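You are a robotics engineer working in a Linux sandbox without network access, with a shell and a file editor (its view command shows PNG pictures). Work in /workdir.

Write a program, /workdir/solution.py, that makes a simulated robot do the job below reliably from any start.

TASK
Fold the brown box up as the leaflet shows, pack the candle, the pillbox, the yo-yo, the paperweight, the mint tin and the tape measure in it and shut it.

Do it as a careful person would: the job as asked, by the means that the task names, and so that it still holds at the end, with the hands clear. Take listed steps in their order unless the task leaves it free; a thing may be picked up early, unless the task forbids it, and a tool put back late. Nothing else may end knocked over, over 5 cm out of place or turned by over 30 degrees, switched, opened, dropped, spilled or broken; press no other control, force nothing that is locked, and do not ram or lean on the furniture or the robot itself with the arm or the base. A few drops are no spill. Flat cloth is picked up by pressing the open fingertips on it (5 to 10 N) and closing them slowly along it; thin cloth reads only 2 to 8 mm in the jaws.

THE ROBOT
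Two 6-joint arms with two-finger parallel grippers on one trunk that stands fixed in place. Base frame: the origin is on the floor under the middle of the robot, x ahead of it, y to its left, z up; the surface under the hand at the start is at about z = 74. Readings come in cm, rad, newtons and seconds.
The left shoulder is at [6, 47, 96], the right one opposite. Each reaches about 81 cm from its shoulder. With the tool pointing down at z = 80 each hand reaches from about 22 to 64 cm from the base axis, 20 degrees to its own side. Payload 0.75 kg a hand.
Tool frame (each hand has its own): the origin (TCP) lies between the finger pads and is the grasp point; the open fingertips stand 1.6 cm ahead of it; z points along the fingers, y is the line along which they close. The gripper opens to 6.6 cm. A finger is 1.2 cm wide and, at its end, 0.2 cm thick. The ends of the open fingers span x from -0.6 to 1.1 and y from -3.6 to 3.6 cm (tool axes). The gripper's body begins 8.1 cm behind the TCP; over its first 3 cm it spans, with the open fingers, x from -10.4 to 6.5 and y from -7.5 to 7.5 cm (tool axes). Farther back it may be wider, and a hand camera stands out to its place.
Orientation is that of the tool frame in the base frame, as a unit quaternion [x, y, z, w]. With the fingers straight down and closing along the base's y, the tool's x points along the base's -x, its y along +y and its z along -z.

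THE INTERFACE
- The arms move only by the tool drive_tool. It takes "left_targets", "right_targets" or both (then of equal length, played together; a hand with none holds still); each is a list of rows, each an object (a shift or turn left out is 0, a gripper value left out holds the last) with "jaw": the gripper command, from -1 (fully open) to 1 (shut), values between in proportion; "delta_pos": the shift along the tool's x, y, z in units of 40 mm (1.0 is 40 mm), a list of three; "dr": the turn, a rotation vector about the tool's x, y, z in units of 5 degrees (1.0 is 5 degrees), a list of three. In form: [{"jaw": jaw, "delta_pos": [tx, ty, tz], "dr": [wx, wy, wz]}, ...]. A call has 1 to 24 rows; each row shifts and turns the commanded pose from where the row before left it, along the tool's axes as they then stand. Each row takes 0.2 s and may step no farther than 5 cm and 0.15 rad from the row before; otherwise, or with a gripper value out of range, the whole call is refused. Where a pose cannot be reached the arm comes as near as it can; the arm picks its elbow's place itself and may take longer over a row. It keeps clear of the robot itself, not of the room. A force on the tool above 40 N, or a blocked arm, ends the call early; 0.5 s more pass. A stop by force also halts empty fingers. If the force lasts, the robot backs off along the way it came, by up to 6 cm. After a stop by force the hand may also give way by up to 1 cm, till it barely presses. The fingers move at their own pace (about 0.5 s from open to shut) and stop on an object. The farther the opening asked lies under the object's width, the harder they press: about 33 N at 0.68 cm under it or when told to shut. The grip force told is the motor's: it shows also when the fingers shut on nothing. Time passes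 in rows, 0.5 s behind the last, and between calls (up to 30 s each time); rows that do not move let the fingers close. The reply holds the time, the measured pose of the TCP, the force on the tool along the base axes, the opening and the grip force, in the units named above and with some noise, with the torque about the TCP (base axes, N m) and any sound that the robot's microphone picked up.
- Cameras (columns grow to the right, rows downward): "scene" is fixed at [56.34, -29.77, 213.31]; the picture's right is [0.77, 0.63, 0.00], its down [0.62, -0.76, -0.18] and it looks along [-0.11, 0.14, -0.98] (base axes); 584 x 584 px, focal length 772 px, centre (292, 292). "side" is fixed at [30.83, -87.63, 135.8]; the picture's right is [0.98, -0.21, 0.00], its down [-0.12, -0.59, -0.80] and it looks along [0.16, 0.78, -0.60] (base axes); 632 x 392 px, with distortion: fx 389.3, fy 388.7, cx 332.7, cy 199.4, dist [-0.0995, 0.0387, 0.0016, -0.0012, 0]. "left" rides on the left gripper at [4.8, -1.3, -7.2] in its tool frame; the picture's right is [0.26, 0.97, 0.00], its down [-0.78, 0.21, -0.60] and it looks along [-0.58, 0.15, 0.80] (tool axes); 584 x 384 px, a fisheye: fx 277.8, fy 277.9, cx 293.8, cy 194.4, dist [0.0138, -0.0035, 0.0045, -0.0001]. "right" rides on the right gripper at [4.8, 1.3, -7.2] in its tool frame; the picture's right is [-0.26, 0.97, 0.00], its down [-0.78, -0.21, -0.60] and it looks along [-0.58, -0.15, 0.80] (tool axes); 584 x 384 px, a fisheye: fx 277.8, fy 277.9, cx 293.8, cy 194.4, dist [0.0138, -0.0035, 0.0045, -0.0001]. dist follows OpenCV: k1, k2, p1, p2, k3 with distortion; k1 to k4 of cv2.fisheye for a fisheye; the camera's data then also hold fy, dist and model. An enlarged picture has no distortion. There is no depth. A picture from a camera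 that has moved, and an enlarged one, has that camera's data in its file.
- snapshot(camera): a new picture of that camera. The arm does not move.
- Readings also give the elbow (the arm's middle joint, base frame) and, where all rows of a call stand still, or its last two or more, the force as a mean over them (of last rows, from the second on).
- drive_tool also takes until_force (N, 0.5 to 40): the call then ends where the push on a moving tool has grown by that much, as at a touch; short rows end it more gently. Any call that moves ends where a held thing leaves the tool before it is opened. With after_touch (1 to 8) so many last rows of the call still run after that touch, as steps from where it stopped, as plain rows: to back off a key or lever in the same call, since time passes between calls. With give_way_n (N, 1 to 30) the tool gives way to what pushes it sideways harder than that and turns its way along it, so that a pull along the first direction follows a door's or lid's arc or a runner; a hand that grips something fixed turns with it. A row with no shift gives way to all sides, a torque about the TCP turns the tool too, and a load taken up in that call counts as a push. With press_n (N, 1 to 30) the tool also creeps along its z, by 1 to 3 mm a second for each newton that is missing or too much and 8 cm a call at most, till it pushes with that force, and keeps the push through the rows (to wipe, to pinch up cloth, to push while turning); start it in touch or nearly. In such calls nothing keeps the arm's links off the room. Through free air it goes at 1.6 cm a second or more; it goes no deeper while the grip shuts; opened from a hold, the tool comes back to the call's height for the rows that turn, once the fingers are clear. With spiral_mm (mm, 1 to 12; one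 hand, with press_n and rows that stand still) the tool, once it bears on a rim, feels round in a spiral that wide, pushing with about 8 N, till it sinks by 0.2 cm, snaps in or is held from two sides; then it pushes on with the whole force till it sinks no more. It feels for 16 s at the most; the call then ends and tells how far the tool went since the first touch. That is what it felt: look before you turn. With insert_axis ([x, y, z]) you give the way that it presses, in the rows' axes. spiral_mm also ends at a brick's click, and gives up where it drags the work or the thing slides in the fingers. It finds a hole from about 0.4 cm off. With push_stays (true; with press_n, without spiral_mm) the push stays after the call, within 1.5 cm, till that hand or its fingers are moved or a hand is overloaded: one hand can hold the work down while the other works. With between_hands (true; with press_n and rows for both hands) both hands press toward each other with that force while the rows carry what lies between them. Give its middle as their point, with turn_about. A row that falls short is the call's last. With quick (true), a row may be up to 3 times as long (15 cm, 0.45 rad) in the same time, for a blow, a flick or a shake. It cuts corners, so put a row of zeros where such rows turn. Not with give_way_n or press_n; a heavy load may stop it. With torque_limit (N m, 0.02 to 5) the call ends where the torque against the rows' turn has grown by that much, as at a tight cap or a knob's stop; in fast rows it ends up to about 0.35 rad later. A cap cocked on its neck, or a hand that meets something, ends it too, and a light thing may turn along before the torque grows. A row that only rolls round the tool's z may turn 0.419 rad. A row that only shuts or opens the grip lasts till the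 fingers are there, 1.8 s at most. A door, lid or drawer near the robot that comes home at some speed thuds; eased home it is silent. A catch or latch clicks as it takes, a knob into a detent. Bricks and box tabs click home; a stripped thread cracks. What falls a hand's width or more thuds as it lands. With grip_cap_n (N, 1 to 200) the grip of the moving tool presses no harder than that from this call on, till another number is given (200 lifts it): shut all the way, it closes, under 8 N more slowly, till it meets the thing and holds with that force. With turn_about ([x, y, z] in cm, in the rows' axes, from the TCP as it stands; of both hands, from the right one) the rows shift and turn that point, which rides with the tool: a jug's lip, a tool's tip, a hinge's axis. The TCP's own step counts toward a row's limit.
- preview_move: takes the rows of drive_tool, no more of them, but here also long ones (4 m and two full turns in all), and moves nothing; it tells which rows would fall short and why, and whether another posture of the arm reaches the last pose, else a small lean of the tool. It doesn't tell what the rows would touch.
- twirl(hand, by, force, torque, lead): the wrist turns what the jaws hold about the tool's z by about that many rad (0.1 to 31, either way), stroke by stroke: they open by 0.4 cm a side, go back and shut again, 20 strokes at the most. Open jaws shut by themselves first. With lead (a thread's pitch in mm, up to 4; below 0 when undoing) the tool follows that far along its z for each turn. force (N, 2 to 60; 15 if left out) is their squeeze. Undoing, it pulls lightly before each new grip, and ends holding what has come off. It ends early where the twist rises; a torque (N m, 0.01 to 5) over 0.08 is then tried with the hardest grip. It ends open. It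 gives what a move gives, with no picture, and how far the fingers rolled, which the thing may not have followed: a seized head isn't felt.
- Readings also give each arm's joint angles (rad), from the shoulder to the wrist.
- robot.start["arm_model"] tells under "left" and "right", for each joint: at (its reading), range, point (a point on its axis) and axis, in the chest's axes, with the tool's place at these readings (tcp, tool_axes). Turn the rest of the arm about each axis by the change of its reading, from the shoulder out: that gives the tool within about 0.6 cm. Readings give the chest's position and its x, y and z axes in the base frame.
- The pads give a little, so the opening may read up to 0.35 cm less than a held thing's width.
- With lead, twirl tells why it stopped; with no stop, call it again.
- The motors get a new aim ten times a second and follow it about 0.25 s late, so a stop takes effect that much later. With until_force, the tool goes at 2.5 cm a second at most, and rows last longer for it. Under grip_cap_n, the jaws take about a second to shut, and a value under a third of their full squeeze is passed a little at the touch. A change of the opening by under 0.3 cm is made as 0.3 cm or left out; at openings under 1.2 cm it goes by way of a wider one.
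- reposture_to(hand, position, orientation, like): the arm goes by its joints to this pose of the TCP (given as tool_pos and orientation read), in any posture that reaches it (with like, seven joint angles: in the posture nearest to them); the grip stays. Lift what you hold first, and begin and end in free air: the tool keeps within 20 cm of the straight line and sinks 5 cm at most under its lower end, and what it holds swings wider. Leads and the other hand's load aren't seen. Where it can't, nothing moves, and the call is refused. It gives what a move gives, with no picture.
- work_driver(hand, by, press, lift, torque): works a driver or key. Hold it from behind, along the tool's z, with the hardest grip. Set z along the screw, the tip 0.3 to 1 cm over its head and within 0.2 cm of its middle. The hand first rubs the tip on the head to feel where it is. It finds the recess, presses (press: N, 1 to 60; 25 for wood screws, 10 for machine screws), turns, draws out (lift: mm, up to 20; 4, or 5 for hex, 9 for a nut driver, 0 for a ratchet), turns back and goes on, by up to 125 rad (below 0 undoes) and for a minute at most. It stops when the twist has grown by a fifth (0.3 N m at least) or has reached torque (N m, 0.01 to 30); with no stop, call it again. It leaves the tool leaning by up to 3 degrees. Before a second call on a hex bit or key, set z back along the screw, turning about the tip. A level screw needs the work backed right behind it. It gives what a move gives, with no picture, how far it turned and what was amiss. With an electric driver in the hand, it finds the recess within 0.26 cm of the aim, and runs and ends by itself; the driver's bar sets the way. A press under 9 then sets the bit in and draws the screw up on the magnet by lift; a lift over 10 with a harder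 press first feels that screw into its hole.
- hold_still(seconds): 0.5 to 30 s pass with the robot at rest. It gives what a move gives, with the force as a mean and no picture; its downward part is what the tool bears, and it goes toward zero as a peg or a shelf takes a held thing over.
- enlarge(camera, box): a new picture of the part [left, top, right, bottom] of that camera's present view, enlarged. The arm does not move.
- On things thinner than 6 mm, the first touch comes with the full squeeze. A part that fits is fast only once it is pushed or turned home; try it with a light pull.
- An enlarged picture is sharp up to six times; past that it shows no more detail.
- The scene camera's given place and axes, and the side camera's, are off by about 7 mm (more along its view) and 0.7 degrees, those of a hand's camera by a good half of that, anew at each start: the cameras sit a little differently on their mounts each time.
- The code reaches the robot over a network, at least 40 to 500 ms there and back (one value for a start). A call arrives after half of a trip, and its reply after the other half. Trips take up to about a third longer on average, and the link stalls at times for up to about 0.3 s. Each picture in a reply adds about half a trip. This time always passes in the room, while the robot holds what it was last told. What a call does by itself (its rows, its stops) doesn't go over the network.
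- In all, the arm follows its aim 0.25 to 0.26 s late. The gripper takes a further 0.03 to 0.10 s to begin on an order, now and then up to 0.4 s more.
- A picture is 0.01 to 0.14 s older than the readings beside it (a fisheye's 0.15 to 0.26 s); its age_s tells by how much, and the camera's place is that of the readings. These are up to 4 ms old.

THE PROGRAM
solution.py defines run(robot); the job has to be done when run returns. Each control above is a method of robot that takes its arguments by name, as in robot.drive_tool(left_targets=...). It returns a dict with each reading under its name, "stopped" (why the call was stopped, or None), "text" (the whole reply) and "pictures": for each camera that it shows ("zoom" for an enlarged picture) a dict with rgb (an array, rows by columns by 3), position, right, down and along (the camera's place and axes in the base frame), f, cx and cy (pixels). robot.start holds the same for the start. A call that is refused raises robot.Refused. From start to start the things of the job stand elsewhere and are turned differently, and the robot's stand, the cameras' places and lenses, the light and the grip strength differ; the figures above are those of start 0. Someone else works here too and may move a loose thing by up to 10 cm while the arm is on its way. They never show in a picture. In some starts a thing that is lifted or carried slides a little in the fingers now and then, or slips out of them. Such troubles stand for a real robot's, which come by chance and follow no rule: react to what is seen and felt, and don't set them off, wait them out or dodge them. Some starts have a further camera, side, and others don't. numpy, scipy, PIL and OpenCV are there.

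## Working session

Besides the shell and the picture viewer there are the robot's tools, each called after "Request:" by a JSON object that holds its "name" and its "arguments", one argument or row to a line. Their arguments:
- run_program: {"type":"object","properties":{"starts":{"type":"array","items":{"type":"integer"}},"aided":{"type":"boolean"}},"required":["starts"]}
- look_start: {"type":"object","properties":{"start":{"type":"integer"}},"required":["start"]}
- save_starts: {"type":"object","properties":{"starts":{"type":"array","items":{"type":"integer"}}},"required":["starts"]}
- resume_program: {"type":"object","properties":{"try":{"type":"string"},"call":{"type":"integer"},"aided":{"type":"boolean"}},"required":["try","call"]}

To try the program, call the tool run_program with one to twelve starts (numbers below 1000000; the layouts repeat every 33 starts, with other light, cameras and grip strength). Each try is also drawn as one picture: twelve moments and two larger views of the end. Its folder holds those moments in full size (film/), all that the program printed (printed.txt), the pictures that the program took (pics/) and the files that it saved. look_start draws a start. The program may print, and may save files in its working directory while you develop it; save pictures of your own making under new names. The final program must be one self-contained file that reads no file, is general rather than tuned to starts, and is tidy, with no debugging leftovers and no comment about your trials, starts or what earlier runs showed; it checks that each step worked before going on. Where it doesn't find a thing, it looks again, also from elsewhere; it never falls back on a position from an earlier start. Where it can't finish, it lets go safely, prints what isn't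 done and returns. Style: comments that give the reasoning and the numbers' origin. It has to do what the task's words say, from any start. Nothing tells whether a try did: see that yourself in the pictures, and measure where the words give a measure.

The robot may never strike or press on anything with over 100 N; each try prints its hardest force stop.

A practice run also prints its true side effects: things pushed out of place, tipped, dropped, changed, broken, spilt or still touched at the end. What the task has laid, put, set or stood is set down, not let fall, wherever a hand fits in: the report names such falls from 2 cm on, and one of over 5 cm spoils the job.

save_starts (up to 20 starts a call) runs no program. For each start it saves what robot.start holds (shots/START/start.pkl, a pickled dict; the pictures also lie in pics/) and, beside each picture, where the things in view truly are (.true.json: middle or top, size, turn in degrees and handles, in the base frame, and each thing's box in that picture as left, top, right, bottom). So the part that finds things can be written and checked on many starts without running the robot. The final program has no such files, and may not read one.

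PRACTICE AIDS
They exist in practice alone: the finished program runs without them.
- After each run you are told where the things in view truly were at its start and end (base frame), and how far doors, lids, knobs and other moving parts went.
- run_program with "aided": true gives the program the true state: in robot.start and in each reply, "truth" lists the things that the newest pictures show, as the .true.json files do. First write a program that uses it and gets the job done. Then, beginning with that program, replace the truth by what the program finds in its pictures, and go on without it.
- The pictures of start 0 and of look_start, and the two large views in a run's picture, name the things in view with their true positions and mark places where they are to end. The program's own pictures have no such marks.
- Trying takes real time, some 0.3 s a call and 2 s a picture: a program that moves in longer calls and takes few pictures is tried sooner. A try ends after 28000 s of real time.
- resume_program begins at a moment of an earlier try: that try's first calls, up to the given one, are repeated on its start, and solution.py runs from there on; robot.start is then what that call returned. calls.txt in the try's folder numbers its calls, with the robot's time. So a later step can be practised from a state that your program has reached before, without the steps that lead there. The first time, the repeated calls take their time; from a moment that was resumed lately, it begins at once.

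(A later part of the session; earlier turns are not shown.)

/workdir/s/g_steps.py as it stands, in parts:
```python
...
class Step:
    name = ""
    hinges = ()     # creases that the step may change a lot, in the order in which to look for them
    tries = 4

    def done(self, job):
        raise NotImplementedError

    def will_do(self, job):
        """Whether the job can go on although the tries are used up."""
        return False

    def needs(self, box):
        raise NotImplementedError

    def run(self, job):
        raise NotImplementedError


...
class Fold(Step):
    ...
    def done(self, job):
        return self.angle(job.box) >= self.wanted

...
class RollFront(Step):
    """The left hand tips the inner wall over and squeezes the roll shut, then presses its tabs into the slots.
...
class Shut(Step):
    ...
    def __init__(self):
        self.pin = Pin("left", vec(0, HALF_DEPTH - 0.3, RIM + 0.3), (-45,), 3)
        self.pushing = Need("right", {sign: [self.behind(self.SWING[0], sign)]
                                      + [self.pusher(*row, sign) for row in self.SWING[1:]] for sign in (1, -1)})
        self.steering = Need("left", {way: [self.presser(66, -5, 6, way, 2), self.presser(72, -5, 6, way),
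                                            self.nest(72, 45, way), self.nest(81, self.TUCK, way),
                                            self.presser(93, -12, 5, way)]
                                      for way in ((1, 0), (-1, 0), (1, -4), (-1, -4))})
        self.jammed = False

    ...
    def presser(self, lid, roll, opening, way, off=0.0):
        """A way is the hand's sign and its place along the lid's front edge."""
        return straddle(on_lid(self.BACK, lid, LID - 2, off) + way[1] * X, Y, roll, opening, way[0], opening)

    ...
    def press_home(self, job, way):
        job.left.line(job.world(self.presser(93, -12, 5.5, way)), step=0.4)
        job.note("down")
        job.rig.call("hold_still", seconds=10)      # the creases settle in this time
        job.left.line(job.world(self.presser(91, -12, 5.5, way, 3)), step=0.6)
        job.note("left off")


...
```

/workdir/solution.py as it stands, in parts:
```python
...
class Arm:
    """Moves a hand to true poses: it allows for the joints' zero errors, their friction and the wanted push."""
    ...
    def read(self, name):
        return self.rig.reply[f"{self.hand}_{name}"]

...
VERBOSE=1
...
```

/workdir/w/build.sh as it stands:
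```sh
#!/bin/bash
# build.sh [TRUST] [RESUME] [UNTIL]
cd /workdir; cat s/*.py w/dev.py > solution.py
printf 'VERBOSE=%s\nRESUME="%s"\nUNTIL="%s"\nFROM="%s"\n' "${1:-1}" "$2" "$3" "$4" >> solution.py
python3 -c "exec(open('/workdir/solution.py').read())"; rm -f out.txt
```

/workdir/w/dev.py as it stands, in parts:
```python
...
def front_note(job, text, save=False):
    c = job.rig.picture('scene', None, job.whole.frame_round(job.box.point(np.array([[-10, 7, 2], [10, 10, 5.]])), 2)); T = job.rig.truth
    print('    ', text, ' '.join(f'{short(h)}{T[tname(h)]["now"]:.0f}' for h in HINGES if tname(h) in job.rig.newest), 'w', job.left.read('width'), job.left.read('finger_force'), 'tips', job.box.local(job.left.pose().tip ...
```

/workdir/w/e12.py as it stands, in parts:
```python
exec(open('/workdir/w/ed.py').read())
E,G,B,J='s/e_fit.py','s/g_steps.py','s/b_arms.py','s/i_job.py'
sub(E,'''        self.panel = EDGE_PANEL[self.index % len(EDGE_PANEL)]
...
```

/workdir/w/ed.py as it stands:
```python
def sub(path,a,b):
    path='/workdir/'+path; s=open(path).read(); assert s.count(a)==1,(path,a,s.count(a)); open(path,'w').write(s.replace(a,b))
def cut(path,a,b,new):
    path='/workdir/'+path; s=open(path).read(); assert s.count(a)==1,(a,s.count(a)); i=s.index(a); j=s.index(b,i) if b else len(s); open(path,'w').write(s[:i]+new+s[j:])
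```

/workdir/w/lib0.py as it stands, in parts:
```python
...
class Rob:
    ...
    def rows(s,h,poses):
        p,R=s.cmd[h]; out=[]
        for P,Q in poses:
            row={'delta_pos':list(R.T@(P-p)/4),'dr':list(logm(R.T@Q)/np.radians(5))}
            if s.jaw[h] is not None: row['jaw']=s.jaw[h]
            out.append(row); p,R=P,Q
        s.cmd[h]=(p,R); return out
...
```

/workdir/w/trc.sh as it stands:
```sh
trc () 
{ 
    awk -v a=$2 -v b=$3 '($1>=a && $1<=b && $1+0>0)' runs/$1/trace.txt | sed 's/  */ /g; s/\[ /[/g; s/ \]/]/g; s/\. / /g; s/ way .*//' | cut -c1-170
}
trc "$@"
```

```bash
cd /workdir; cat w/dev.py; cat s/c_box.py
```

```text
# =============================================================== DEV
import pickle, builtins, traceback, time, os
np.set_printoptions(precision=2, suppress=True, linewidth=200)
_log = open('out.txt', 'w')
def print(*a): builtins.print(*a, file=_log, flush=True)
def tname(h): return 'brown box ' + h.replace('far', 'left').replace('near', 'right').replace('wing', 'lid wing').replace('tuck', 'lid flap')
def short(h): return {'front wall': 'F', 'wall top': 'T', 'inner wall': 'I', 'back wall': 'B', 'lid': 'L', 'tuck': 'K'}.get(h) or ''.join(w[0] for w in h.split())
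_call = Rig.call
def call(self, control, **k):
    r = _call(self, control, **k); self.n = getattr(self, 'n', 0) + 1
    if 'truth' in r:
        self.newest = {x['name'] for x in r['truth']}; self.truth = {**getattr(self, 'truth', {}), **{x['name']: x for x in r['truth']}}
    if control == 'drive_tool' and r.get('stopped'): print('   STOP', self.n, r['stopped'][11:70]); builtins.print('STOP', r['stopped'], file=_trace)
    if 'out of reach' in r['text']: print('   ', self.n, [l[:200] for l in r['text'].split('\n') if 'out of reach' in l])
    for l in re.findall(r'heard:.*', r['text']): print('   ', self.n, l[:80])
    return r
Rig.call = call
_trace = open('trace.txt', 'w'); JOB = []
def extra(arm, b, goal):
    T = getattr(arm.rig, 'truth', None); st = getattr(JOB[0], 'step', None)
    if not T or 'brown box' not in T: return []
    h = st.hinges[-1] if st and st.hinges else 'lid'
    return ['r', (np.degrees(rotation_vector(arm.pose().R @ goal.R.T)) @ b.R).round(1), 'box', b.local(vec(*T['brown box']['centre']))[:2].round(1), T['brown box'].get('tilt'), T.get(tname(h), {}).get('now')]
_send = Arm.send
def send(self, rows, quick):
    goal = self.goal
    try: return _send(self, rows, quick)
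    finally:
        b = JOB[0].box; builtins.print(self.rig.n, f'{self.rig.reply["time_s"]:.0f}', self.hand[0], len(rows), 'Q' * quick, b.local(goal.tips), 'e', (self.pose().tips - goal.tips) @ b.R, 'F', vec(*self.read('ft_force')).round(), f'p{np.linalg.norm(self.push):.0f} w{self.opening:.1f}/{self.read("width")} f{self.read("finger_force")}',
            *extra(self, b, goal), 'way', self.way.round().astype(int), 't', self.trim.round(1), file=_trace, flush=True)
Arm.send = send
_pic = Rig.picture
def picture(self, camera, room, part=None):
    c = _pic(self, camera, room, part); c.raw = dict(next(iter(self.reply['pictures'].values()))); c.name = camera; return c
Rig.picture = picture
def keep(c): return dict(raw=c.raw, p=c.p, R=c.R, bodies=c.bodies, name=c.name)
def plain(b): return (b.origin, b.yaw, dict(b.angles))
ARM = ('zero', 'mount', 'way', 'trim', 'aimed', 'push', 'opening', 'cap', 'cap_sent', 'in_step')
class Dev(Job):
    def __init__(self, robot):
        JOB.append(self); self.k = 0; self.tb = None; self.data = None
        if not RESUME:
            super().__init__(robot); self.whole.raw = robot.start['pictures']['scene']; self.whole.name = 'scene'; self.rig.n = 0
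            self.rig.truth = {x['name']: x for x in robot.start.get('truth', [])}; return
        s = pickle.load(open('/workdir/runs/' + RESUME, 'rb')); robot.start['pictures'] = {'scene': s['whole']['raw']}
        super().__init__(robot); cam = lambda d: Camera(d['raw'], d['bodies']).placed(d['p'], d['R'])
        self.whole = cam(s['whole']); self.whole.raw = s['whole']['raw']; self.whole.name = 'scene'
        self.box, self.blank = Box(*s['box']), Box(*s['blank']); self.tb = s['tb']; self.saved = s['overviews']
        self.overviews = [cam(d) for d in s['overviews']]; self.map_room()
        names = [k.name for k in self.steps]; self.steps = self.steps[[k[:7] if s['step'][:7] == 'packing' or FROM else k for k in names].index(FROM[:7] or (s['step'][:7] if s['step'][:7] == 'packing' else s['step'])):]
        self.rig.n, self.rig.truth, self.rig.clicks = s['n'], s['truth'], s['clicks']
        for h, a in self.arms.items():
            a.__dict__.update(s[h][0]); a.sent, a.goal = Pose(*s[h][1]), Pose(*s[h][2])
    def mark(self, step):
        s = dict(whole=keep(self.whole), box=plain(self.box), blank=plain(self.blank), tb=self.tb, step=step.name, n=self.rig.n, truth=self.rig.truth, clicks=self.rig.clicks,
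                 overviews=self.saved if RESUME else [keep(c) for c in self.overviews])
        for h, a in self.arms.items(): s[h] = ({k: getattr(a, k) for k in ARM}, tuple(a.sent), tuple(a.goal))
        pickle.dump(s, open(f'state_{self.rig.n}.pkl', 'wb'))
    def true_box(self):
        T = self.rig.truth; t = T['brown box']; b = Box((*t['centre'][:2], TABLE), t['yaw'] % 360 - 180, {h: T.get(tname(h), {}).get('now', 0) for h in HINGES})
        if tname('lid') in T:
            p = b.local(vec(*T[tname('lid')]['pivot'])); a = np.degrees(np.arctan2(p[2] - .15, -8.65 - p[1])); b.angles['back wall'] = a if a > 4 else 0
        return b
    def store(self, kind, c, **more):
        self.k += 1
        pickle.dump(dict(kind=kind, cam=keep(c), box=plain(self.box), truth=self.rig.truth, newest=getattr(self.rig, 'newest', None), n=self.rig.n, tb=self.tb, **more), open(f'd{self.k:03d}_{kind}.pkl', 'wb'))
    def scene(self, points=None):
        self.last = super().scene(points); return self.last
    def hand_view(self, arm):
        r = super().hand_view(arm); self.slant = r[0]; return r
    def look(self, hinges=(), earlier=None):
        before = plain(self.box)
        try: super().look(hinges, earlier)
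        finally: self.store('look', self.last, before=before, hinges=hinges, slant=keep(self.slant))
        A = self.box.angles; t = self.true_box() if self.rig.truth else None
        fr = lambda h: t and tname('lid' if h == 'back wall' else h) in self.rig.newest
        off = lambda h: fr(h) and abs(t.angles[h] - A[h]) > 3
        print(f'  look {self.rig.n} t{self.rig.reply["time_s"]:.0f}', self.box.origin[:2].round(1), round(self.box.yaw), *(['err', np.r_[self.box.origin[:2] - t.origin[:2], self.box.yaw - t.yaw].round(1)] if t and VERBOSE else []),
              ' '.join(f'{short(h)}{A[h]:.0f}' + (f'/{t.angles[h]:.0f}' if fr(h) else '') for h in HINGES if h in hinges or abs(A[h] - before[2][h]) > 3 or off(h)))
    def box_has_moved(self):
        b = self.box; m = super().box_has_moved()
        if m: print('   glance', self.rig.n, (self.box.origin - b.origin)[:2], self.box.yaw - b.yaw); self.store('glance', self.last)
        return m
    def find_things(self):
        self.mark(self.step); F = super().find_things(); self.store('things', self.last); T = self.rig.truth
        print('  things', ' '.join(f'{k.name[:4]}' + ('?' if k.name not in F else (str(self.box.local(F[k.name].foot)[:2].round(1)) if self.box.holds(F[k.name].foot) or VERBOSE > 1 else '') + (f' e{e:.1f}' if (e := np.linalg.norm(F[k.name].foot[:2] - T[k.name]['centre'][:2]) if k.name in T else 0) > .6 else '')) for k in KINDS))
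        return F
    def note(self, text):
        if text == 'none': return
        if text[:4] == 'lift': return print(text[4:])
        if not self.rig.truth: return
        c = self.rig.picture('scene', None, self.whole.frame_round(self.box.point(vec(0, 3, 5) + np.array([[-12, -10, 0], [12, 10, 0], [-12, 10, 0], [12, -10, 0]])))); t = self.true_box()
        print('    ', text, ' '.join(f'{short(h)}{t.angles[h]:.0f}' for h in HINGES if tname(h) in self.rig.newest or h == 'back wall'), self.box.local(t.origin)[:2].round(1), 'tilt', self.rig.truth['brown box'].get('tilt'),
              'err', (self.right.pose().p - self.right.goal.p).round(1), self.box.local(self.left.pose().tips).round(1))
    def calibrate(self, arm):
        super().calibrate(arm); print('cal', arm.hand, len(self.sightings), np.degrees(arm.zero), arm.mount[:3], 't', self.rig.reply['time_s'])
    def prepare(self):
        if not RESUME: super().prepare()
        self.begun = True
    def way(self, need):
        w = super().way(need); e = place_of(self.room, self.box).ease(need.hand, need.ways[w])[0]
        if e < .4 or w != next(iter(need.ways)): print('   way', need.hand[0], w, round(e, 1))
        return w
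    def work_through(self, step, later):
        self.mark(step); print('STEP', self.rig.n, step.name)
        if UNTIL and step.name.startswith(UNTIL): raise SystemExit
        self.snags = 0; self.step = step
        if RESUME and FROM[:8] == 'packing+' and isinstance(step, Pack): step.set_in = {k.name for k in KINDS[:int(FROM[8:] or 6)]}
        super().work_through(step, later)
    def attempt(self, work, hinges=()):
        def w():
            try: work()
            except Snag:
                self.snags = getattr(self, 'snags', 0) + 1
                if self.snags > (6 if isinstance(getattr(self, 'step', 0), Pack) else 2) and VERBOSE > 1: print(traceback.format_exc()[-500:]); raise SystemExit
                raise
        super().attempt(w, hinges)
_carry = Carry.run
def carry_run(self, job, place): print('  carry to', place.origin[:2], place.yaw); _carry(self, job, place)
Carry.run = carry_run
_take = Pack.take
def take(self, job, thing, move):
    R = move.pick.R; print('  move', job.rig.n, thing.kind.name, move.hand, thing.foot[:2].round(1), '->', move.put.tips[:2].round(1), 'pitch', round(np.degrees(np.arccos(min(-R[2, 2], 1)))), 'packs' * move.packs)
    try: m = _take(self, job, thing, move)
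    finally: job.store('hand', job.slant, thing=(thing.kind.name, thing.foot, thing.heading))
    print('     seen', (m.pick.p - move.pick.p)[:2], 'w', job.arms[move.hand].read('width')); return m
Pack.take = take
_slide = Pack.slide
def slide(job, a, b): print('  slide', job.rig.n, job.box.local(a.tips).round(1), job.box.local(b.tips).round(1)); _slide(job, a, b)
Pack.slide = staticmethod(slide)
def run(robot):
    try: Dev(robot).run()
    except SystemExit: pass
    except Exception: print(traceback.format_exc()[-900:])
def front_note(job, text, save=False):
    c = job.rig.picture('scene', None, job.whole.frame_round(job.box.point(np.array([[-10, 7, 2], [10, 10, 5.]])), 2)); T = job.rig.truth
    print('    ', text, ' '.join(f'{short(h)}{T[tname(h)]["now"]:.0f}' for h in HINGES if tname(h) in job.rig.newest), 'w', job.left.read('width'), job.left.read('finger_force'), 'tips', job.box.local(job.left.pose().tips), 'box', job.box.local(vec(*T['brown box']['centre'])))


# ----------------------------------------------------------------------------------------------- box model
# Box frame: origin under the middle of the floor, Y toward the front wall, X toward the "far" side (the box
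# is worked with its front to the robot's left). Outlines are measured on the flat blank.

CARD = 0.3                          # thickness; every hinge lies in the middle of it
HALF_WIDTH, HALF_DEPTH = 10.15, 8.65
WALL, ROLL_TOP, INNER_WALL, BACK_WALL, LID = 4.51, 0.67, 4.29, 4.57, 16.28     # hinge to hinge or edge
RIM = 4.8                           # height of the rolled front wall
ENDS = {"far": 1, "near": -1}


class Panel(NamedTuple):
    parent: Optional[str]
    hinge: np.ndarray       # middle of the crease, on the flat blank
    out: np.ndarray         # direction from the crease to the free edge, on the flat blank
    outline: list           # counter-clockwise


def mirrored(points):
    return [(-x, y) for x, y in points[::-1]]


def blank_panels():
    def panel(parent, x, y, out, outline):
        return Panel(parent, vec(x, y, CARD / 2), out, outline)

    def across(parent, y, out, half):
        return panel(parent, 0, y, out, half + mirrored(half))

    panels = {
        "floor": across(None, 0, Y, [(10.15, -8.65), (10.15, 8.65)]),
        "front wall": across("floor", 8.65, Y, [(10.2, 8.65), (10.33, 9.25), (10.33, 13.16)]),
        "wall top": across("front wall", 13.16, Y, [(9.92, 13.16), (9.92, 13.83)]),
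        "inner wall": across("wall top", 13.83, Y, [(9.92, 13.83), (9.62, 18.12), (7.37, 18.12), (7.18, 18.43),
                                                    (4.08, 18.43), (3.88, 18.12)]),
        "back wall": across("floor", -8.65, -Y, [(10.19, -13.22), (10.19, -8.65)]),
        "lid": across("back wall", -13.22, -Y, [(9.66, -29.5), (9.66, -13.22)]),
        "tuck": across("lid", -29.5, -Y, [(8.08, -33.24), (9.28, -29.5)]),
    }
    for end, s in ENDS.items():
        flip = list if s > 0 else mirrored
        side = f"{end} side"
        panels[side] = panel("floor", 10.15 * s, 0, s * X, flip([(10.15, -8.3), (14.7, -8.3), (14.7, 8.3),
                                                                 (10.15, 8.3)]))
        panels[f"{end} front ear"] = panel(side, 12.5 * s, 8.3, Y, flip([
            (10.52, 8.3), (14.51, 8.3), (14.51, 12.2), (13.52, 14.17), (10.52, 14.17)]))
        panels[f"{end} back ear"] = panel(side, 12.5 * s, -8.3, -Y, flip([
            (10.52, -8.3), (10.52, -13.63), (13.52, -13.63), (14.51, -11.62), (14.51, -8.3)]))
        panels[f"{end} wing"] = panel("lid", 9.66 * s, -22.5, s * X, flip([
            (9.66, -13.8), (9.66, -28.95), (13.45, -27.45), (13.45, -17.93), (12.47, -16.05), (11.52, -14.78),
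            (10.61, -14.08)]))
    return panels


PANELS = blank_panels()
NAMES = list(PANELS)
HINGES = NAMES[1:]
CELL, CORNER = 0.04, vec(-16, -35)      # grain and origin of the blank's raster


def blank_raster():
    """Which panel each point of the flat blank belongs to; -1 beside it."""
    raster = np.full((1400, 800), -1, np.int16)
    for k, panel in enumerate(PANELS.values()):
        corners = ((np.array(panel.outline) - CORNER) / CELL - 0.5) * 16
        cv2.fillPoly(raster, [np.round(corners).astype(np.int32)], k, shift=4)
    return raster


RASTER = blank_raster()


def panel_under(xy):
    cells = np.clip((xy - CORNER) / CELL, 0, [799, 1399]).astype(int)
    return RASTER[cells[..., 1], cells[..., 0]]


def edge_samples(spacing=0.45):
    """Points along all cut edges and creases: panel, place, outward normal and the crease's hinge or 0."""
    samples = []
    for k, panel in enumerate(PANELS.values()):
        corners = np.array(panel.outline, float)
        for a, b in zip(corners, np.roll(corners, -1, 0)):
            length = np.linalg.norm(b - a)
            count, normal = int((length - 0.3) / spacing), vec(b[1] - a[1], a[0] - b[0]) / length
            for share in (np.arange(count) + 0.5) / max(count, 1):
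                place = a + (b - a) * (0.15 + share * (length - 0.3)) / length
                beyond = panel_under(place + 0.08 * normal)
                if beyond < 0 or NAMES[beyond] == panel.parent or PANELS[NAMES[beyond]].parent == NAMES[k]:
                    samples.append((k, (*place, CARD / 2), (*normal, 0), max(k, beyond) * (beyond >= 0)))
    return [np.array(column) for column in zip(*samples)]


EDGE_PANEL, EDGE_PLACE, EDGE_NORMAL, EDGE_HINGE = edge_samples()
# The rolled front wall holds itself, its ears and the sides square.
ROLLED = {"front wall": 90, "wall top": 83, "inner wall": 97, "far side": 90, "near side": 90,
          "far front ear": 90, "near front ear": 90}
# So do the walls hold all that hangs on the lid, once its tuck is in.
TUCKED = {"back wall": 88, "tuck": 88, "far wing": 90, "near wing": 90, "far back ear": 90, "near back ear": 90}
SHUT = {**TUCKED, "lid": 90}
SPRUNG = {"back wall": 47, "lid": 31, "tuck": 76}       # where they rest if the tuck does not hold


class Box:
    """Where the box stands and how far each crease is folded."""

    def __init__(self, origin, yaw, angles=None):
        self.origin, self.yaw = vec(*origin), float(yaw)
        self.angles = dict(angles or dict.fromkeys(HINGES, 0.0))

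    def moved(self, origin, yaw):
        return Box(origin, yaw, self.angles)

    def put(self, pose):
        return self.moved(pose.p, np.degrees(np.arctan2(pose.R[1, 0], pose.R[0, 0])))

    def folded(self, angles):
        return Box(self.origin, self.yaw, {**self.angles, **angles})

    @property
    def R(self):
        return turn(UP, self.yaw)

    def point(self, local):
        return self.origin + local @ self.R.T

    def local(self, point):
        return (point - self.origin) @ self.R

    def world(self, pose):
        return Pose(self.point(pose.p), self.R @ pose.R, pose.opening)

    def own(self, pose):
        return Pose(self.local(pose.p), self.R.T @ pose.R, pose.opening)

    def holds(self, point):
        return (abs(self.local(point)[:2]) < (HALF_WIDTH, HALF_DEPTH)).all()

    def frames(self):
        """For each panel the rotation and shift that take the flat blank's points to the base frame."""
        frames = {"floor": (self.R, self.origin)}
        for name in HINGES:
            panel = PANELS[name]
            R, t = frames[panel.parent]
            fold = turn(np.cross(panel.out, UP), self.angles[name])
            frames[name] = (R @ fold, t + R @ (panel.hinge - fold @ panel.hinge))
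        return [np.array(column) for column in zip(*(frames[name] for name in NAMES))]

    def edges(self):
        R, t = self.frames()
        return np.einsum("nij,nj->ni", R[EDGE_PANEL], EDGE_PLACE) + t[EDGE_PANEL]

    def lines(self):
        """Every edge sample on the inner and then on the outer face, and the edge's direction there."""
        R = self.frames()[0][EDGE_PANEL]
        middle, out, face = self.edges(), np.einsum("nij,nj->ni", R, EDGE_NORMAL), R[..., 2]
        # The inner faces of a folded crease meet short of the hinge.
        short = np.tan(np.radians(np.clip(self.edge_angles(), 0, 120) / 2))
        inner = middle + (face - out * short[:, None]) * CARD / 2
        return np.r_[inner, middle - face * CARD / 2], np.tile(np.cross(out, face), (2, 1))

    def edge_angles(self):
        return vec(0, *(self.angles[name] for name in HINGES))[EDGE_HINGE]

    def has(self, angles):
        return angles.items() <= self.angles.items()

    def loose_hinges(self):
        """The creases that are bent and free to swing."""
        held = HINGES if self.has(TUCKED) else ROLLED if self.has(ROLLED) else ()
        return [name for name in HINGES if self.angles[name] > 4 and name not in held]

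    def cast(self, eye, rays):
        """How far each ray goes till it meets card, and the panel that it meets (-1: none)."""
        depth, met = np.full(rays.shape[:-1], np.inf), np.full(rays.shape[:-1], -1)
        for k, (R, t) in enumerate(zip(*self.frames())):
            start, along = (eye - t) @ R, rays @ R
            for face in (0.0, CARD / 2, CARD):
                reach = (face - start[2]) / (along[..., 2] + 1e-12)
                hit = (reach > 0) & (reach < depth) & (panel_under(start[:2] + reach[..., None] * along[..., :2]) == k)
                depth[hit], met[hit] = reach[hit], k
        return depth, met

    def front_profile(self):
        """Joints of the front wall's strip as (y, z) from its hinge, and the direction of each piece."""
        slopes = np.cumsum([self.angles[name] for name in ("front wall", "wall top", "inner wall")])
        pieces = np.c_[cos(slopes), sin(slopes)] * vec(WALL, ROLL_TOP, INNER_WALL)[:, None]
        return np.cumsum(pieces, 0), slopes
```

```bash
cd /workdir; ls runs/090_start24 | head -80; cat runs/090_start24/out.txt | sed -n '/wall top/,$p' | cut -c1-220; w/trc.sh 090_start24 546 600
```

```text
calls.txt
d001_look.pkl
d002_look.pkl
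d003_look.pkl
d004_look.pkl
d005_look.pkl
d006_look.pkl
d007_look.pkl
d008_look.pkl
d009_look.pkl
d010_look.pkl
d011_look.pkl
d012_look.pkl
d013_look.pkl
d014_look.pkl
d015_look.pkl
d016_look.pkl
d017_look.pkl
d018_look.pkl
d019_look.pkl
d020_look.pkl
d021_look.pkl
d022_look.pkl
d023_look.pkl
d024_look.pkl
d025_look.pkl
d026_look.pkl
d027_look.pkl
d028_look.pkl
d029_look.pkl
d030_look.pkl
d031_look.pkl
film
film.png
out.txt
pics
printed.txt
solution.py
state_171.pkl
state_338.pkl
state_369.pkl
state_389.pkl
state_411.pkl
state_448.pkl
state_475.pkl
state_508.pkl
state_75.pkl
trace.txt
STEP 448 folding the wall top
 H6.2
6.2/27
6.1/25
6.0/26
5.8/23
4.6/17
   STOP 469 row 3 (right hand): the held thing left the tool; the comma
  look 475 t799 [ 39.9 -21.5] -6 T9
STEP 475 raising the front wall
  carry to [ 41. -11.] -4.0
  look 486 t826 [ 40.9 -11.1] -4 fs83
   way l (-26, 0) 2.5
  look 508 t870 [ 41. -11.] -4 F32 T32 fs74 ffe68 ns73 nfe68
STEP 508 rolling the inner wall into its slots
   way l -12 2.0
   STOP 526 row 4 (left hand): the held thing left the tool; the comman
  look 546 t950 [ 41.3 -11.3] -2 F54 T94 I4 fs82 ffe81 ns84 nfe79
   way l -12 1.5
   STOP 568 row 8 (left hand): the held thing left the tool; the comman
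   STOP 570 row 4 (left hand): the held thing left the tool; the comman
   way l (10, -1) 0.8
Stopped (the fingertips found nothing to press on); looking again.
  look 591 t1035 [ 41.3 -12.4] -4 F30 T64 I0 fs76 ns76 nfe96
  carry to [ 41. -11.] 0.0
  look 604 t1068 [ 41.1 -11. ] 0 fs80 nbe62
   way l -12 1.9
   way l (10, -1) 1.9
Stopped (the fingertips found nothing to press on); looking again.
  look 646 t1140 [ 41.2 -17.4] 0 F18 T72 I0 fs80 ffe76
  carry to [ 41. -11.] 0.0
  look 659 t1173 [ 40.8 -11. ] 0 ffe64 ns86 nfe74
   way l -12 2.0
   way l (10, -1) 2.2
Stopped (the fingertips found nothing to press on); looking again.
  look 701 t1243 [41.  -9.8] 0 F4 I0 fs82 ffe82 ns84 nfe76
Giving up: rolling the inner wall into its slots does not take. Not done: rolling the inner wall into its slots, folding the far wing, folding the near wing, folding the tuck, squaring the back ears, raising the back wal
547 961 r 20 Q [-10.35 -4 8.94] e [0.01 -0.12 -0.33] F [2 1 4.] p0 w3.5/3.5 f0.0
548 962 r 1 Q [-10.35 -4 8.94] e [0.01 -0.16 -0.38] F [0 -0 5.] p0 w3.5/3.5 f0.1
550 964 r 3 [-10.35 -4 1.94] e [-0.01 -0.15 -0.29] F [1 1 5.] p0 w3.5/3.5 f0.0
551 965 r 1 [-10.35 -4 1.94] e [0.03 0.01 -0.08] F [0 -0 -8.] p0 w3.5/3.5 f0.0
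552 966 r 2 [-10.35 -4 1.94] e [0.1 0.13 0.05] F [2 3 -1.] p0 w0.0/0.2 f24.3
553 967 r 1 [-10.15 -4 1.95] e [0 0.07 0.01] F [-5 -6 5.] p0 w0.0/0.2 f23.6
554 968 r 1 [-10.15 -4 1.95] e [0.03 0.07 -0.] F [-6 -9 6.] p4 w0.0/0.2 f23.7
555 973 l 20 Q [-3.84 18.37 15.81] e [-0.23 0.19 -0.46] F [-11 11 -2.] p0 w5.2/5.2 f0.1
556 976 l 12 Q [-2 10.44 11.04] e [-0.16 0.12 -0.35] F [-10 15 1.] p0 w5.2/5.2 f0.1
557 977 l 2 [-2 10.44 7.04] e [-0.14 -0.01 -0.22] F [2 -4 5.] p0 w5.2/5.2 f0.1
558 978 l 1 [-2 10.44 7.04] e [-0.15 -0.01 -0.2] F [-10 18 1.] p0 w5.2/5.2 f0.0
559 979 l 1 [-2 10.44 7.04] e [0.04 0.13 -0.14] F [-10 18 0.] p0 w5.2/5.2 f0.1
560 981 l 6 [-2 8.25 4.85] e [0.11 0.11 -0.02] F [-12 22 4.] p3 w5.2/5.17 f0.0
561 982 l 3 [-2 7.75 3.65] e [0.47 0.66 -0.24] F [-11 22 3.] p3 w5.2/5.25 f0.5
562 983 l 3 [-2 7.45 2.45] e [0.96 0.89 0.34] F [-9 18 11.] p3 w3.4/4.03 f21.7
563 984 r 2 [-10.15 -4 1.95] e [0.22 -0.08 -0.02] F [-0 -0 6.] p0 w0.0/0.2 f24.0
564 986 r 2 [-10.15 -4 1.95] e [0.25 0.02 -0.03] F [-1 -2 3.] p0 w4.0/4.0 f0.0
565 987 l 4 [-2 7.65 0.85] e [1.19 0.14 1.85] F [4 -2 22.] p3 w2.8/4.0 f21.1
566 988 l 1 [-2 7.65 0.85] e [1.21 0.2 1.8] F [6 -8 24.] p8 w2.8/3.98 f20.6
567 989 l 1 [-2 7.65 0.85] e [1.35 0.65 0.97] F [3 -1 17.] p14 w2.8/3.75 f12.7
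568 992 l 8 [-2 8.33 0.85] e [0.25 -0.31 1.19] F [-4 6 1.] p0 w0.3/0.4 f5.7
569 993 l 1 [-2 8.33 0.85] e [0.28 -0.24 1.03] F [-3 5 8.] p0 w0.3/0.45 f5.7
570 995 l 12 [-2 8.33 0.85] e [0.33 -0.16 0.88] F [1 -1 -0.] p0 w0.3/1.3 f0.3
571 997 l 9 [-2 8.33 0.85] e [0.32 -0.59 1.15] F [-8 16 9.] p0 w0.3/0.4 f8.7
572 1003 l 2 [-2 8.33 0.85] e [0.31 -0.6 1.14] F [-6 10 9.] p0 w0.0/0.4 f9.3
573 1004 r 2 [-10.15 -3.42 1.95] e [0.15 0.02 -0.08] F [-5 -6 2.] p0 w4.0/4.0 f0.1
574 1006 r 5 [-10.15 -10.42 10.95] e [0.19 0.11 0.08] F [7 7 -4.] p0 w4.0/4.0 f0.1
575 1009 l 10 [-2 7.95 9.25] e [0.1 0.12 -0.32] F [3 -6 -6.] p0 w6.6/6.6 f0.1
576 1013 r 16 Q [-0.76 -35.18 18.] e [-0 0.12 0.03] F [0 1 -5.] p0 w6.6/6.6 f0.0
577 1015 l 8 Q [-0 8.43 7.75] e [0.21 0.07 -0.04] F [4 -4 5.] p0 w5.0/5.0 f0.2
578 1016 l 1 [-0 8.43 5.95] e [0.18 0.07 -0.19] F [-5 6 4.] p0 w5.0/5.0 f0.0
579 1017 l 1 [-0 8.43 5.95] e [-0.05 0.04 -0.24] F [20 -27 -4.] p0 w5.0/5.0 f0.0
580 1018 l 1 [-0 8.43 5.95] e [-0.17 -0.01 -0.2] F [8 -11 -2.] p0 w5.0/5.0 f0.1
581 1019 l 3 [-0 8.43 4.75] e [-0.13 -0.09 0.14] F [-1 2 4.] p0 w5.0/5.0 f0.0
582 1020 l 2 [-0 8.43 4.75] e [-0.21 0.04 -0.25] F [-5 7 5.] p4 w5.0/4.95 f0.1
583 1021 l 2 [-0 8.43 4.75] e [-0.43 0.53 -1.32] F [4 -4 6.] p16 w5.0/4.95 f0.0
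584 1022 l 2 [-0.43 8.96 3.75] e [-0.07 0.04 -0.31] F [12 -18 -5.] p0 w5.0/4.95 f0.1
585 1024 l 2 [-0.43 8.96 3.75] e [-0.25 -0 -0.27] F [4 -7 -4.] p0 w6.5/6.45 f0.0
586 1025 l 2 [-0.38 9.4 6.72] e [-0.15 -0.01 -0.52] F [17 -22 -5.] p0 w6.5/6.45 f0.2
587 1026 l 3 [-0.38 9.4 13.72] e [-0.08 0.03 -0.46] F [-0 -0 -6.] p0 w6.5/6.45 f0.1
588 1031 l 20 Q [-4.17 22.13 20.51] e [0.09 -0 -0.33] F [12 -10 0.] p0 w6.6/6.45 f0.1
589 1035 l 16 Q [-13.41 35.01 18.] e [-0.04 0 -0.2] F [9 -6 0.] p0 w6.6/6.45 f0.0
592 1047 r 20 Q [12.2 -15.5 14.92] e [-0.21 0.01 -0.32] F [-14 -4 -1.] p0 w3.0/3.0 f0.0
593 1050 r 14 Q [10.73 0 9.58] e [-0.23 -0.04 -0.63] F [-13 -11 1.] p0 w3.0/3.0 f0.1
595 1052 r 5 [10.73 0 2.58] e [-0.18 -0.04 -0.25] F [1 -0 4.] p0 w3.0/3.0 f0.0
596 1054 r 2 [10.73 0 2.58] e [-0.29 0.01 -0.41] F [-5 -4 6.] p0 w0.0/0.23 f23.8
597 1055 r 3 [10.32 0 2.58] e [-0.13 -0.17 -0.39] F [-15 -12 3.] p0 w0.0/0.2 f24.3
598 1056 r 1 [10.32 0 2.58] e [0.04 0.01 -0.06] F [-19 -14 2.] p0 w0.0/0.2 f23.9
599 1057 r 2 [10.32 0 2.58] e [0.01 0.07 -0.03] F [-16 -13 2.] p0 w3.0/3.0 f0.0
600 1062 r 20 Q [10.29 -13.22 16.77] e [0.02 -0.01 -0.2] F [18 7 0.] p0 w6.6/6.6 f0.0
```

View /workdir/runs/090_start24/film.png

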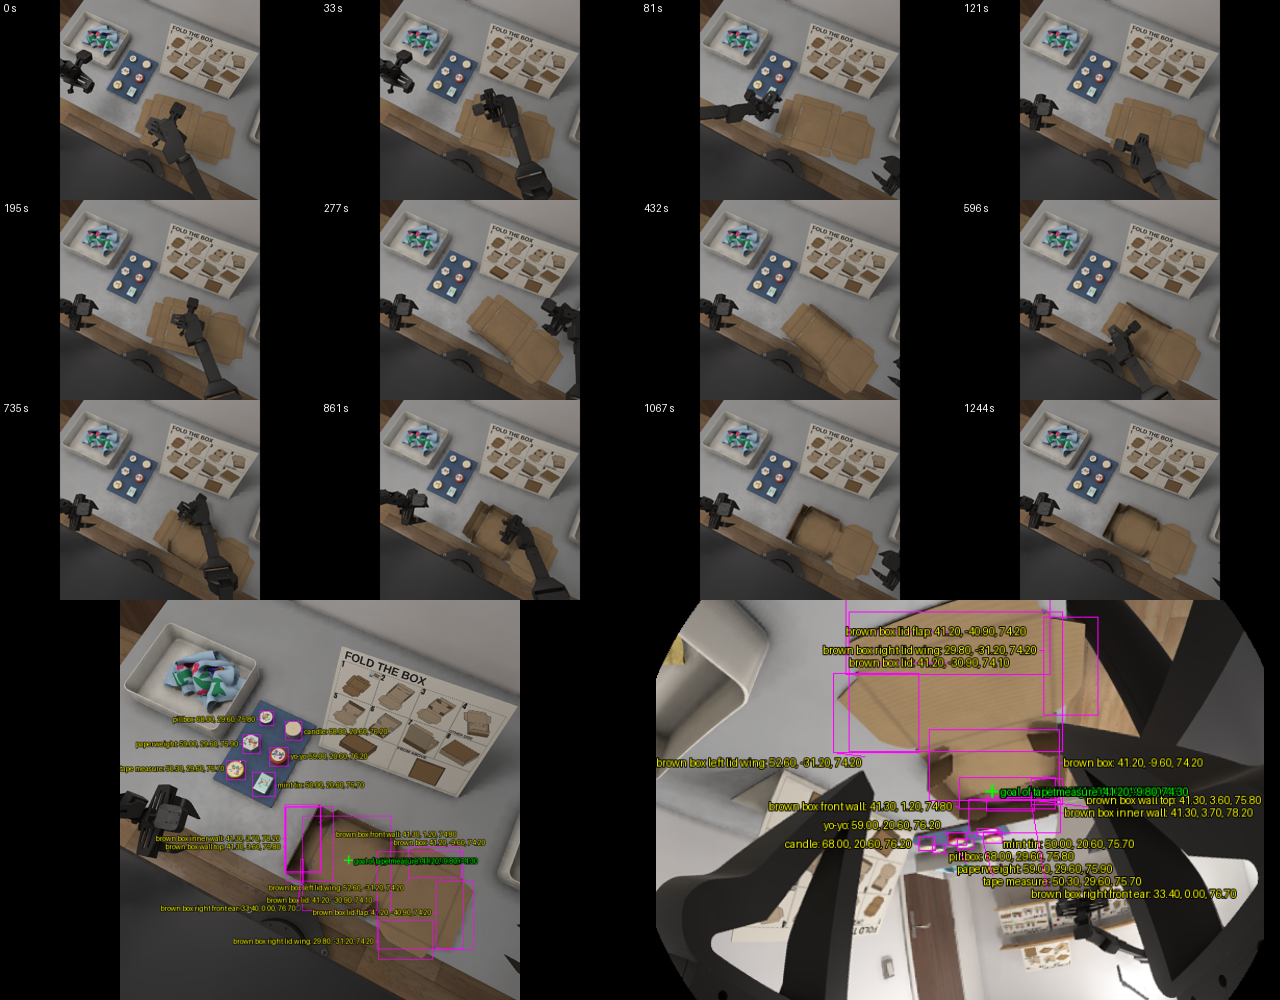

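```bash
cd /workdir; cat >> w/dev.py <<'E'
_through = RollFront.through
def through(self, job, rows, pitch, push, x=-2.0):
    _through(self, job, rows, pitch, push, x)
    if VERBOSE > 2 and job.rig.truth and rows: front_note(job, f'thru {rows[-1][0]:.1f},{rows[-1][1]:.1f}')
RollFront.through = through
_grip = Arm.grip
def grip(self, opening, cap=200):
    w = _grip(self, opening, cap)
    if VERBOSE > 2 and self.hand == 'left' and self.rig.truth and isinstance(getattr(JOB[0], 'step', 0), RollFront): front_note(JOB[0], 'grip')
    return w
Arm.grip = grip
E
sed -i 's/and VERBOSE > 1: print(traceback/and VERBOSE == 2: print(traceback/' w/dev.py
python3 - <<'E'
exec(open('/workdir/w/ed.py').read())
sub('s/g_steps.py','self.presser(93, -12, 5, way)]','self.presser(92, -12, 5, way)]')
sub('s/g_steps.py','self.presser(93, -12, 5.5, way)','self.presser(92, -12, 5.5, way)')
sub('s/g_steps.py',"    tries = 4\n\n    def done(self, job):\n        raise","    tries = 4\n\n    def done(self, job):\n        raise")
E
w/build.sh 3 "090_start24/state_475.pkl" "folding the far wing" ""; sed -i 's/^    def will_do(self, job):\n        return job.box.has(ROLLED)//' solution.py; echo "RollFront.tries = 1" >> solution.py
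```

```text
(no output)
```

Request:
{"name": "resume_program", "arguments": {
  "try": "090_start24",
  "call": 475,
  "aided": true
}}

```text
start 24: the program ran to its end; ended at 947 s after 82 calls; force stops 2, the hardest at 40 N; side effects: none; picture: runs/091_start24/film.png
truly, at the start (base frame, cm): brown box middle [43.9, -7.4, 74.1], turned -171.0 degrees; candle middle [68.0, 20.6, 76.2], turned 90.0 degrees; brown box inside top [44.0, -7.6, 74.3], turned -171.0 degrees; pillbox middle [68.0, 29.6, 75.8], turned 90.0 degrees; yo-yo middle [59.0, 20.6, 76.2], turned 90.0 degrees; paperweight middle [59.0, 29.6, 75.9], turned 90.0 degrees; mint tin middle [50.0, 20.6, 75.7], turned 90.0 degrees; tape measure middle [50.3, 29.6, 75.7], turned 90.0 degrees; brown box right side middle [31.7, -9.5, 74.1], turned to 0.0 degrees (shut 90.0, open 0.0); brown box right front ear middle [29.9, 1.6, 74.1], turned to -0.0 degrees (shut 90.0, open 0.0); brown box front wall middle [42.2, 3.3, 74.1], turned to -0.0 degrees (shut 90.0, open 0.0); brown box right back ear middle [33.5, -20.2, 74.1], turned to 0.0 degrees (shut 90.0, open 0.0); brown box wall top middle [41.7, 5.9, 74.1], turned to -0.0 degrees (shut 90.0, open 0.0); brown box back wall middle [45.7, -18.2, 74.1], turned to -0.0 degrees (shut 90.0, open 0.0); brown box inner wall middle [41.3, 8.4, 74.1], turned to 0.0 degrees (shut 90.0, open 0.0); blue kit board middle [59.0, 25.1, 74.4], turned 90.0 degrees
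truly, at the end (base frame, cm): brown box middle [41.5, -10.7, 74.2], turned 175.0 degrees; candle middle [68.0, 20.6, 76.2], turned 90.0 degrees; brown box inside top [41.5, -10.9, 74.3], turned 175.0 degrees; pillbox middle [68.0, 29.6, 75.8], turned 90.0 degrees; yo-yo middle [59.0, 20.6, 76.2], turned 90.0 degrees; paperweight middle [59.0, 29.6, 75.9], turned 90.0 degrees; mint tin middle [50.0, 20.6, 75.7], turned 90.0 degrees; tape measure middle [50.3, 29.6, 75.7], turned 90.0 degrees; brown box lid flap middle [38.9, -41.9, 74.2], turned to 0.4 degrees (shut 90.0, open 0.0); brown box lid middle [39.7, -32.0, 74.1], turned to 0.0 degrees (shut 90.0, open 0.0); brown box left lid wing middle [51.1, -33.2, 74.2], turned to 0.1 degrees (shut 90.0, open 0.0); brown box right lid wing middle [28.3, -31.3, 74.2], turned to 0.8 degrees (shut 90.0, open 0.0); brown box right front ear middle [34.9, -1.8, 76.4], turned to 89.6 degrees (shut 90.0, open 0.0); brown box back wall middle [40.6, -21.6, 74.2], turned to -0.0 degrees (shut 90.0, open 0.0); brown box left back ear middle [48.6, -20.8, 76.4], turned to 63.0 degrees (shut 90.0, open 0.0); brown box wall top middle [42.2, -2.4, 78.7], turned to 80.6 degrees (shut 90.0, open 0.0)
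truly, parts that move: brown box right side turns from 90 (shut) to 0 (open) degrees: 0 at the start, 0 to 151.3 on the way, 89.7 at the end; brown box right front ear turns from 90 (shut) to 0 (open) degrees: -0 at the start, -48.4 to 130.1 on the way, 89.6 at the end; brown box front wall turns from 90 (shut) to 0 (open) degrees: -0 at the start, -0.1 to 90.7 on the way, 89.4 at the end; brown box right back ear turns from 90 (shut) to 0 (open) degrees: 0 at the start, -48.4 to 126 on the way, 62.4 at the end; brown box wall top turns from 90 (shut) to 0 (open) degrees: -0 at the start, -0 to 98.5 on the way, 80.6 at the end; brown box back wall turns from 90 (shut) to 0 (open) degrees: -0 at the start, -2 to 0.3 on the way, -0 at the end; brown box inner wall turns from 90 (shut) to 0 (open) degrees: 0 at the start, -1 to 109.1 on the way, 98.4 at the end; brown box lid flap turns from 90 (shut) to 0 (open) degrees: 0 at the start, 0 to 0.5 on the way, 0.4 at the end
```

```bash
cd /workdir; cat runs/091_start24/out.txt | cut -c1-200; w/trc.sh 091_start24 517 560
```

```text
STEP 475 raising the front wall
  carry to [ 41. -11.] -4.0
  look 487 t824 [ 41. -11.] -4 err [-0.2 -0.  -0.4] fs83
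   way l (-26, 0) 2.4
  look 510 t869 [ 41.1 -11. ] -4 err [-0.2 -0.1 -0.4] F36 T26 fs74 ffe66 ns73 nfe68
STEP 510 rolling the inner wall into its slots
   way l -12 2.0
     thru -0.5,7.4 F79 T27 I7 B0 ffe85 ns90 nfe89 nbe62 w 3.98 0.1 tips [-1.59 10.32  7.91] box [ 0.56 -0.25  0.1 ]
     thru -3.1,6.1 F91 T53 I11 B0 ffe105 ns90 nfe90 nbe62 w 4.72 0.1 tips [-1.52  8.47  6.27] box [ 0.56 -0.25  0.1 ]
     thru -3.5,3.4 F91 T98 I12 B0 ffe92 ns90 nfe90 nbe62 w 5.2 0.0 tips [-1.4   7.96  4.16] box [ 0.67 -0.34  0.1 ]
     thru -2.9,2.2 F91 T98 I33 B0 ffe90 ns90 nfe90 nbe62 w 3.42 0.7 tips [-1.83  7.18  2.95] box [0.54 0.05 0.1 ]
   STOP 532 row 4 (left hand): the held thing left the tool; the comman
     thru -2.4,0.6 F90 T98 I57 B0 ffe90 ns90 nfe90 nbe62 w 2.73 2.3 tips [-1.86  7.69  1.12] box [0.4  0.44 0.1 ]
     thru -0.8,0.6 F90 T70 I108 B-0 ffe90 ns90 nfe90 nbe62 w 1.07 14.1 tips [-1.9   8.31  1.11] box [0.41 0.34 0.2 ]
     grip F90 T71 I109 B-0 ffe90 ns90 nfe90 nbe62 w 0.85 21.5 tips [-1.9   8.34  1.07] box [0.42 0.24 0.2 ]
   way l (10, -1) 1.4
    549 heard: click, click
  look 557 t946 [ 41.3 -10.8] -5 err [-0.2 -0.1 -0.1] F90
STEP 557 folding the far wing
517 885 r 1 [-10.15 -4 1.95] e [-0.12 0.04 -0.03] F [-7 -7 4.] p0 w0.0/0.2 f23.8 r [-0.5 0 0.1] box [0.2 0.1] 0 37.0
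518 886 r 1 [-10.15 -4 1.95] e [-0.11 0.02 -0.03] F [-4 -6 5.] p4 w0.0/0.2 f24.1 r [-0.6 0.5 0.2] box [0.2 0.1] 0 37.0
519 891 l 20 Q [-3.29 20.38 12.8] e [-0.15 0.04 -0.23] F [-9 11 -1.] p0 w4.0/4.0 f0.1 r [0.1 0.5 -0.2] box [0.2 0.1] 0 37.0
520 893 l 6 Q [-2 18.27 10.06] e [0 -0.01 0.] F [1 -2 6.] p0 w4.0/4.0 f0.0 r [-0.2 0 0.1] box [0.3 0.1] 0 37.0
521 894 l 2 [-2 18.27 6.06] e [-0.02 -0.03 -0.05] F [2 -3 6.] p0 w4.0/4.0 f0.0 r [-0.2 0.1 0.] box [0.3 0.1] 0 37.0
522 898 l 16 [-2 10.15 7.65] e [0.41 0.17 0.26] F [-11 19 3.] p2 w4.0/3.98 f0.1 r [-0.4 -0.1 0.1] box [0.6 -0.2] 0 79.0
524 900 l 6 [-2 7.95 6.35] e [0.48 0.52 -0.08] F [-14 25 6.] p3 w4.8/4.72 f0.1 r [0.2 0.3 0.3] box [0.6 -0.2] 0 90.7
526 902 l 6 [-2 7.75 3.65] e [0.6 0.21 0.51] F [3 -4 11.] p3 w5.2/5.2 f0.0 r [-0.4 -0.2 0.5] box [0.7 -0.3] 0 90.6
528 904 l 3 [-2 7.45 2.45] e [0.17 -0.27 0.49] F [-10 15 8.] p3 w3.4/3.42 f0.7 r [-0.6 -0.5 0.2] box [0.5 0.1] 0 90.6
530 905 r 2 [-10.15 -4 1.95] e [0.13 0 -0.04] F [-4 -4 1.] p0 w0.0/0.2 f24.4 r [-0.7 0.4 0.] box [0.5 0.1] 0 90.6
531 906 r 2 [-10.15 -4 1.95] e [0.07 0.02 -0.04] F [-4 -5 2.] p0 w4.0/4.0 f0.1 r [-0.7 0.7 0.4] box [0.5 0.1] 0 90.6
532 908 l 4 [-2 7.65 0.85] e [0.18 -0.11 0.66] F [-2 2 -0.] p3 w2.8/2.7 f2.3 r [-0.2 -0.1 0.1] box [0.4 0.3] 0 90.5
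533 909 l 1 [-2 7.65 0.85] e [0.14 0.04 0.27] F [-2 2 7.] p3 w2.8/2.73 f2.3 r [-0 -0.1 0.2] box [0.4 0.4] 0 90.5
535 911 l 8 [-2 8.34 0.85] e [0.1 -0.03 0.25] F [14 -23 -4.] p0 w0.3/1.07 f14.1 r [-0.4 -0.2 0.1] box [0.4 0.2] 0 89.7
537 914 l 12 [-2 8.34 0.85] e [0.1 -0.02 0.21] F [-10 18 6.] p0 w0.3/0.97 f12.3 r [-0.3 -0.2 0.] box [0.4 0.2] 0 89.8
538 916 l 2 [-2 8.34 0.85] e [0.1 0 0.21] F [-9 15 5.] p0 w0.0/0.85 f21.5 r [-0.3 -0.2 0.] box [0.4 0.2] 0 89.9
540 917 r 2 [-10.15 -4.02 1.95] e [0.34 0.25 -0.07] F [1 2 3.] p0 w4.0/4.0 f0.1 r [0.1 -0.1 0.5] box [0.4 0.2] 0 89.9
541 919 r 5 [-10.15 -11.02 10.95] e [0.17 -0.07 -0.31] F [4 5 -4.] p0 w4.0/4.0 f0.1 r [-0 0 -0.1] box [0.4 0.2] 0 89.9
542 922 l 10 [-2 7.95 9.25] e [0.01 -0.03 -0.13] F [6 -10 -5.] p0 w6.6/6.6 f0.0 r [-0.2 0.2 -0.1] box [0.4 0.3] 0 89.6
543 926 r 17 Q [0.71 -36.07 18.] e [0.14 0.06 -0.16] F [3 -1 -6.] p0 w6.6/6.6 f0.0 r [-0.2 -0 0.2] box [0.4 0.3] 0 89.6
544 928 l 8 Q [0 8.43 7.75] e [0.01 0.26 -0.31] F [-0 -1 4.] p0 w5.0/5.0 f0.0 r [0.3 0.3 0.2] box [0.4 0.3] 0 89.6
545 929 l 1 [0 8.43 5.95] e [0.1 0.22 -0.14] F [3 -4 5.] p0 w5.0/5.0 f0.1 r [0.3 0.2 0.4] box [0.4 0.3] 0 89.6
546 930 l 1 [0 8.43 5.95] e [-0.14 0.09 -0.22] F [-16 21 0.] p0 w5.0/5.0 f0.1 r [0.5 0.4 0.2] box [0.4 0.3] 0 89.6
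547 931 l 1 [0 8.43 5.95] e [-0.02 -0.08 0.02] F [-16 22 0.] p0 w5.0/5.0 f0.0 r [0.4 0.3 0.] box [0.4 0.3] 0 89.6
548 932 l 3 [0 8.43 4.75] e [0.04 -0.12 0.25] F [3 -4 6.] p0 w5.0/5.0 f0.1 r [-0 0 0.2] box [0.4 0.2] 0 89.5
549 933 l 2 [0 8.43 4.75] e [0.05 -0.12 0.23] F [3 -4 10.] p4 w5.0/5.0 f0.1 r [-0.1 -0.1 0.2] box [0.4 0.2] 0 89.5
550 934 l 2 [0 8.43 4.75] e [0.06 -0.12 0.23] F [-10 12 13.] p11 w5.0/5.0 f0.1 r [0.1 0.1 0.1] box [0.4 0.2] 0 89.5
551 935 l 2 [0 8.43 4.75] e [0.06 -0.1 0.23] F [-10 14 15.] p16 w5.0/5.0 f0.2 r [0.1 0 -0.2] box [0.4 0.2] 0 89.5
552 936 l 2 [0 8.43 4.75] e [0.08 -0.13 0.22] F [10 -13 20.] p18 w5.0/4.97 f0.1 r [0 -0 -0.3] box [0.4 0.2] 0 89.9
553 937 l 2 [0 8.43 4.75] e [0.07 -0.15 0.22] F [3 -4 8.] p0 w5.0/4.95 f0.0 r [-0.1 -0.1 -0.3] box [0.4 0.2] 0 90.0
554 942 l 20 Q [-3.43 19.56 17.99] e [-0.03 -0.09 -0.16] F [14 -12 -0.] p0 w6.6/6.6 f0.0 r [0.3 0.2 -0.2] box [0.4 0.3] 0 89.4
555 946 l 18 Q [-14.36 33.65 18.] e [-0.07 -0.05 -0.] F [9 -6 1.] p0 w6.6/6.6 f0.0 r [0.3 0.2 -0.3] box [0.4 0.3] 0 89.4
```

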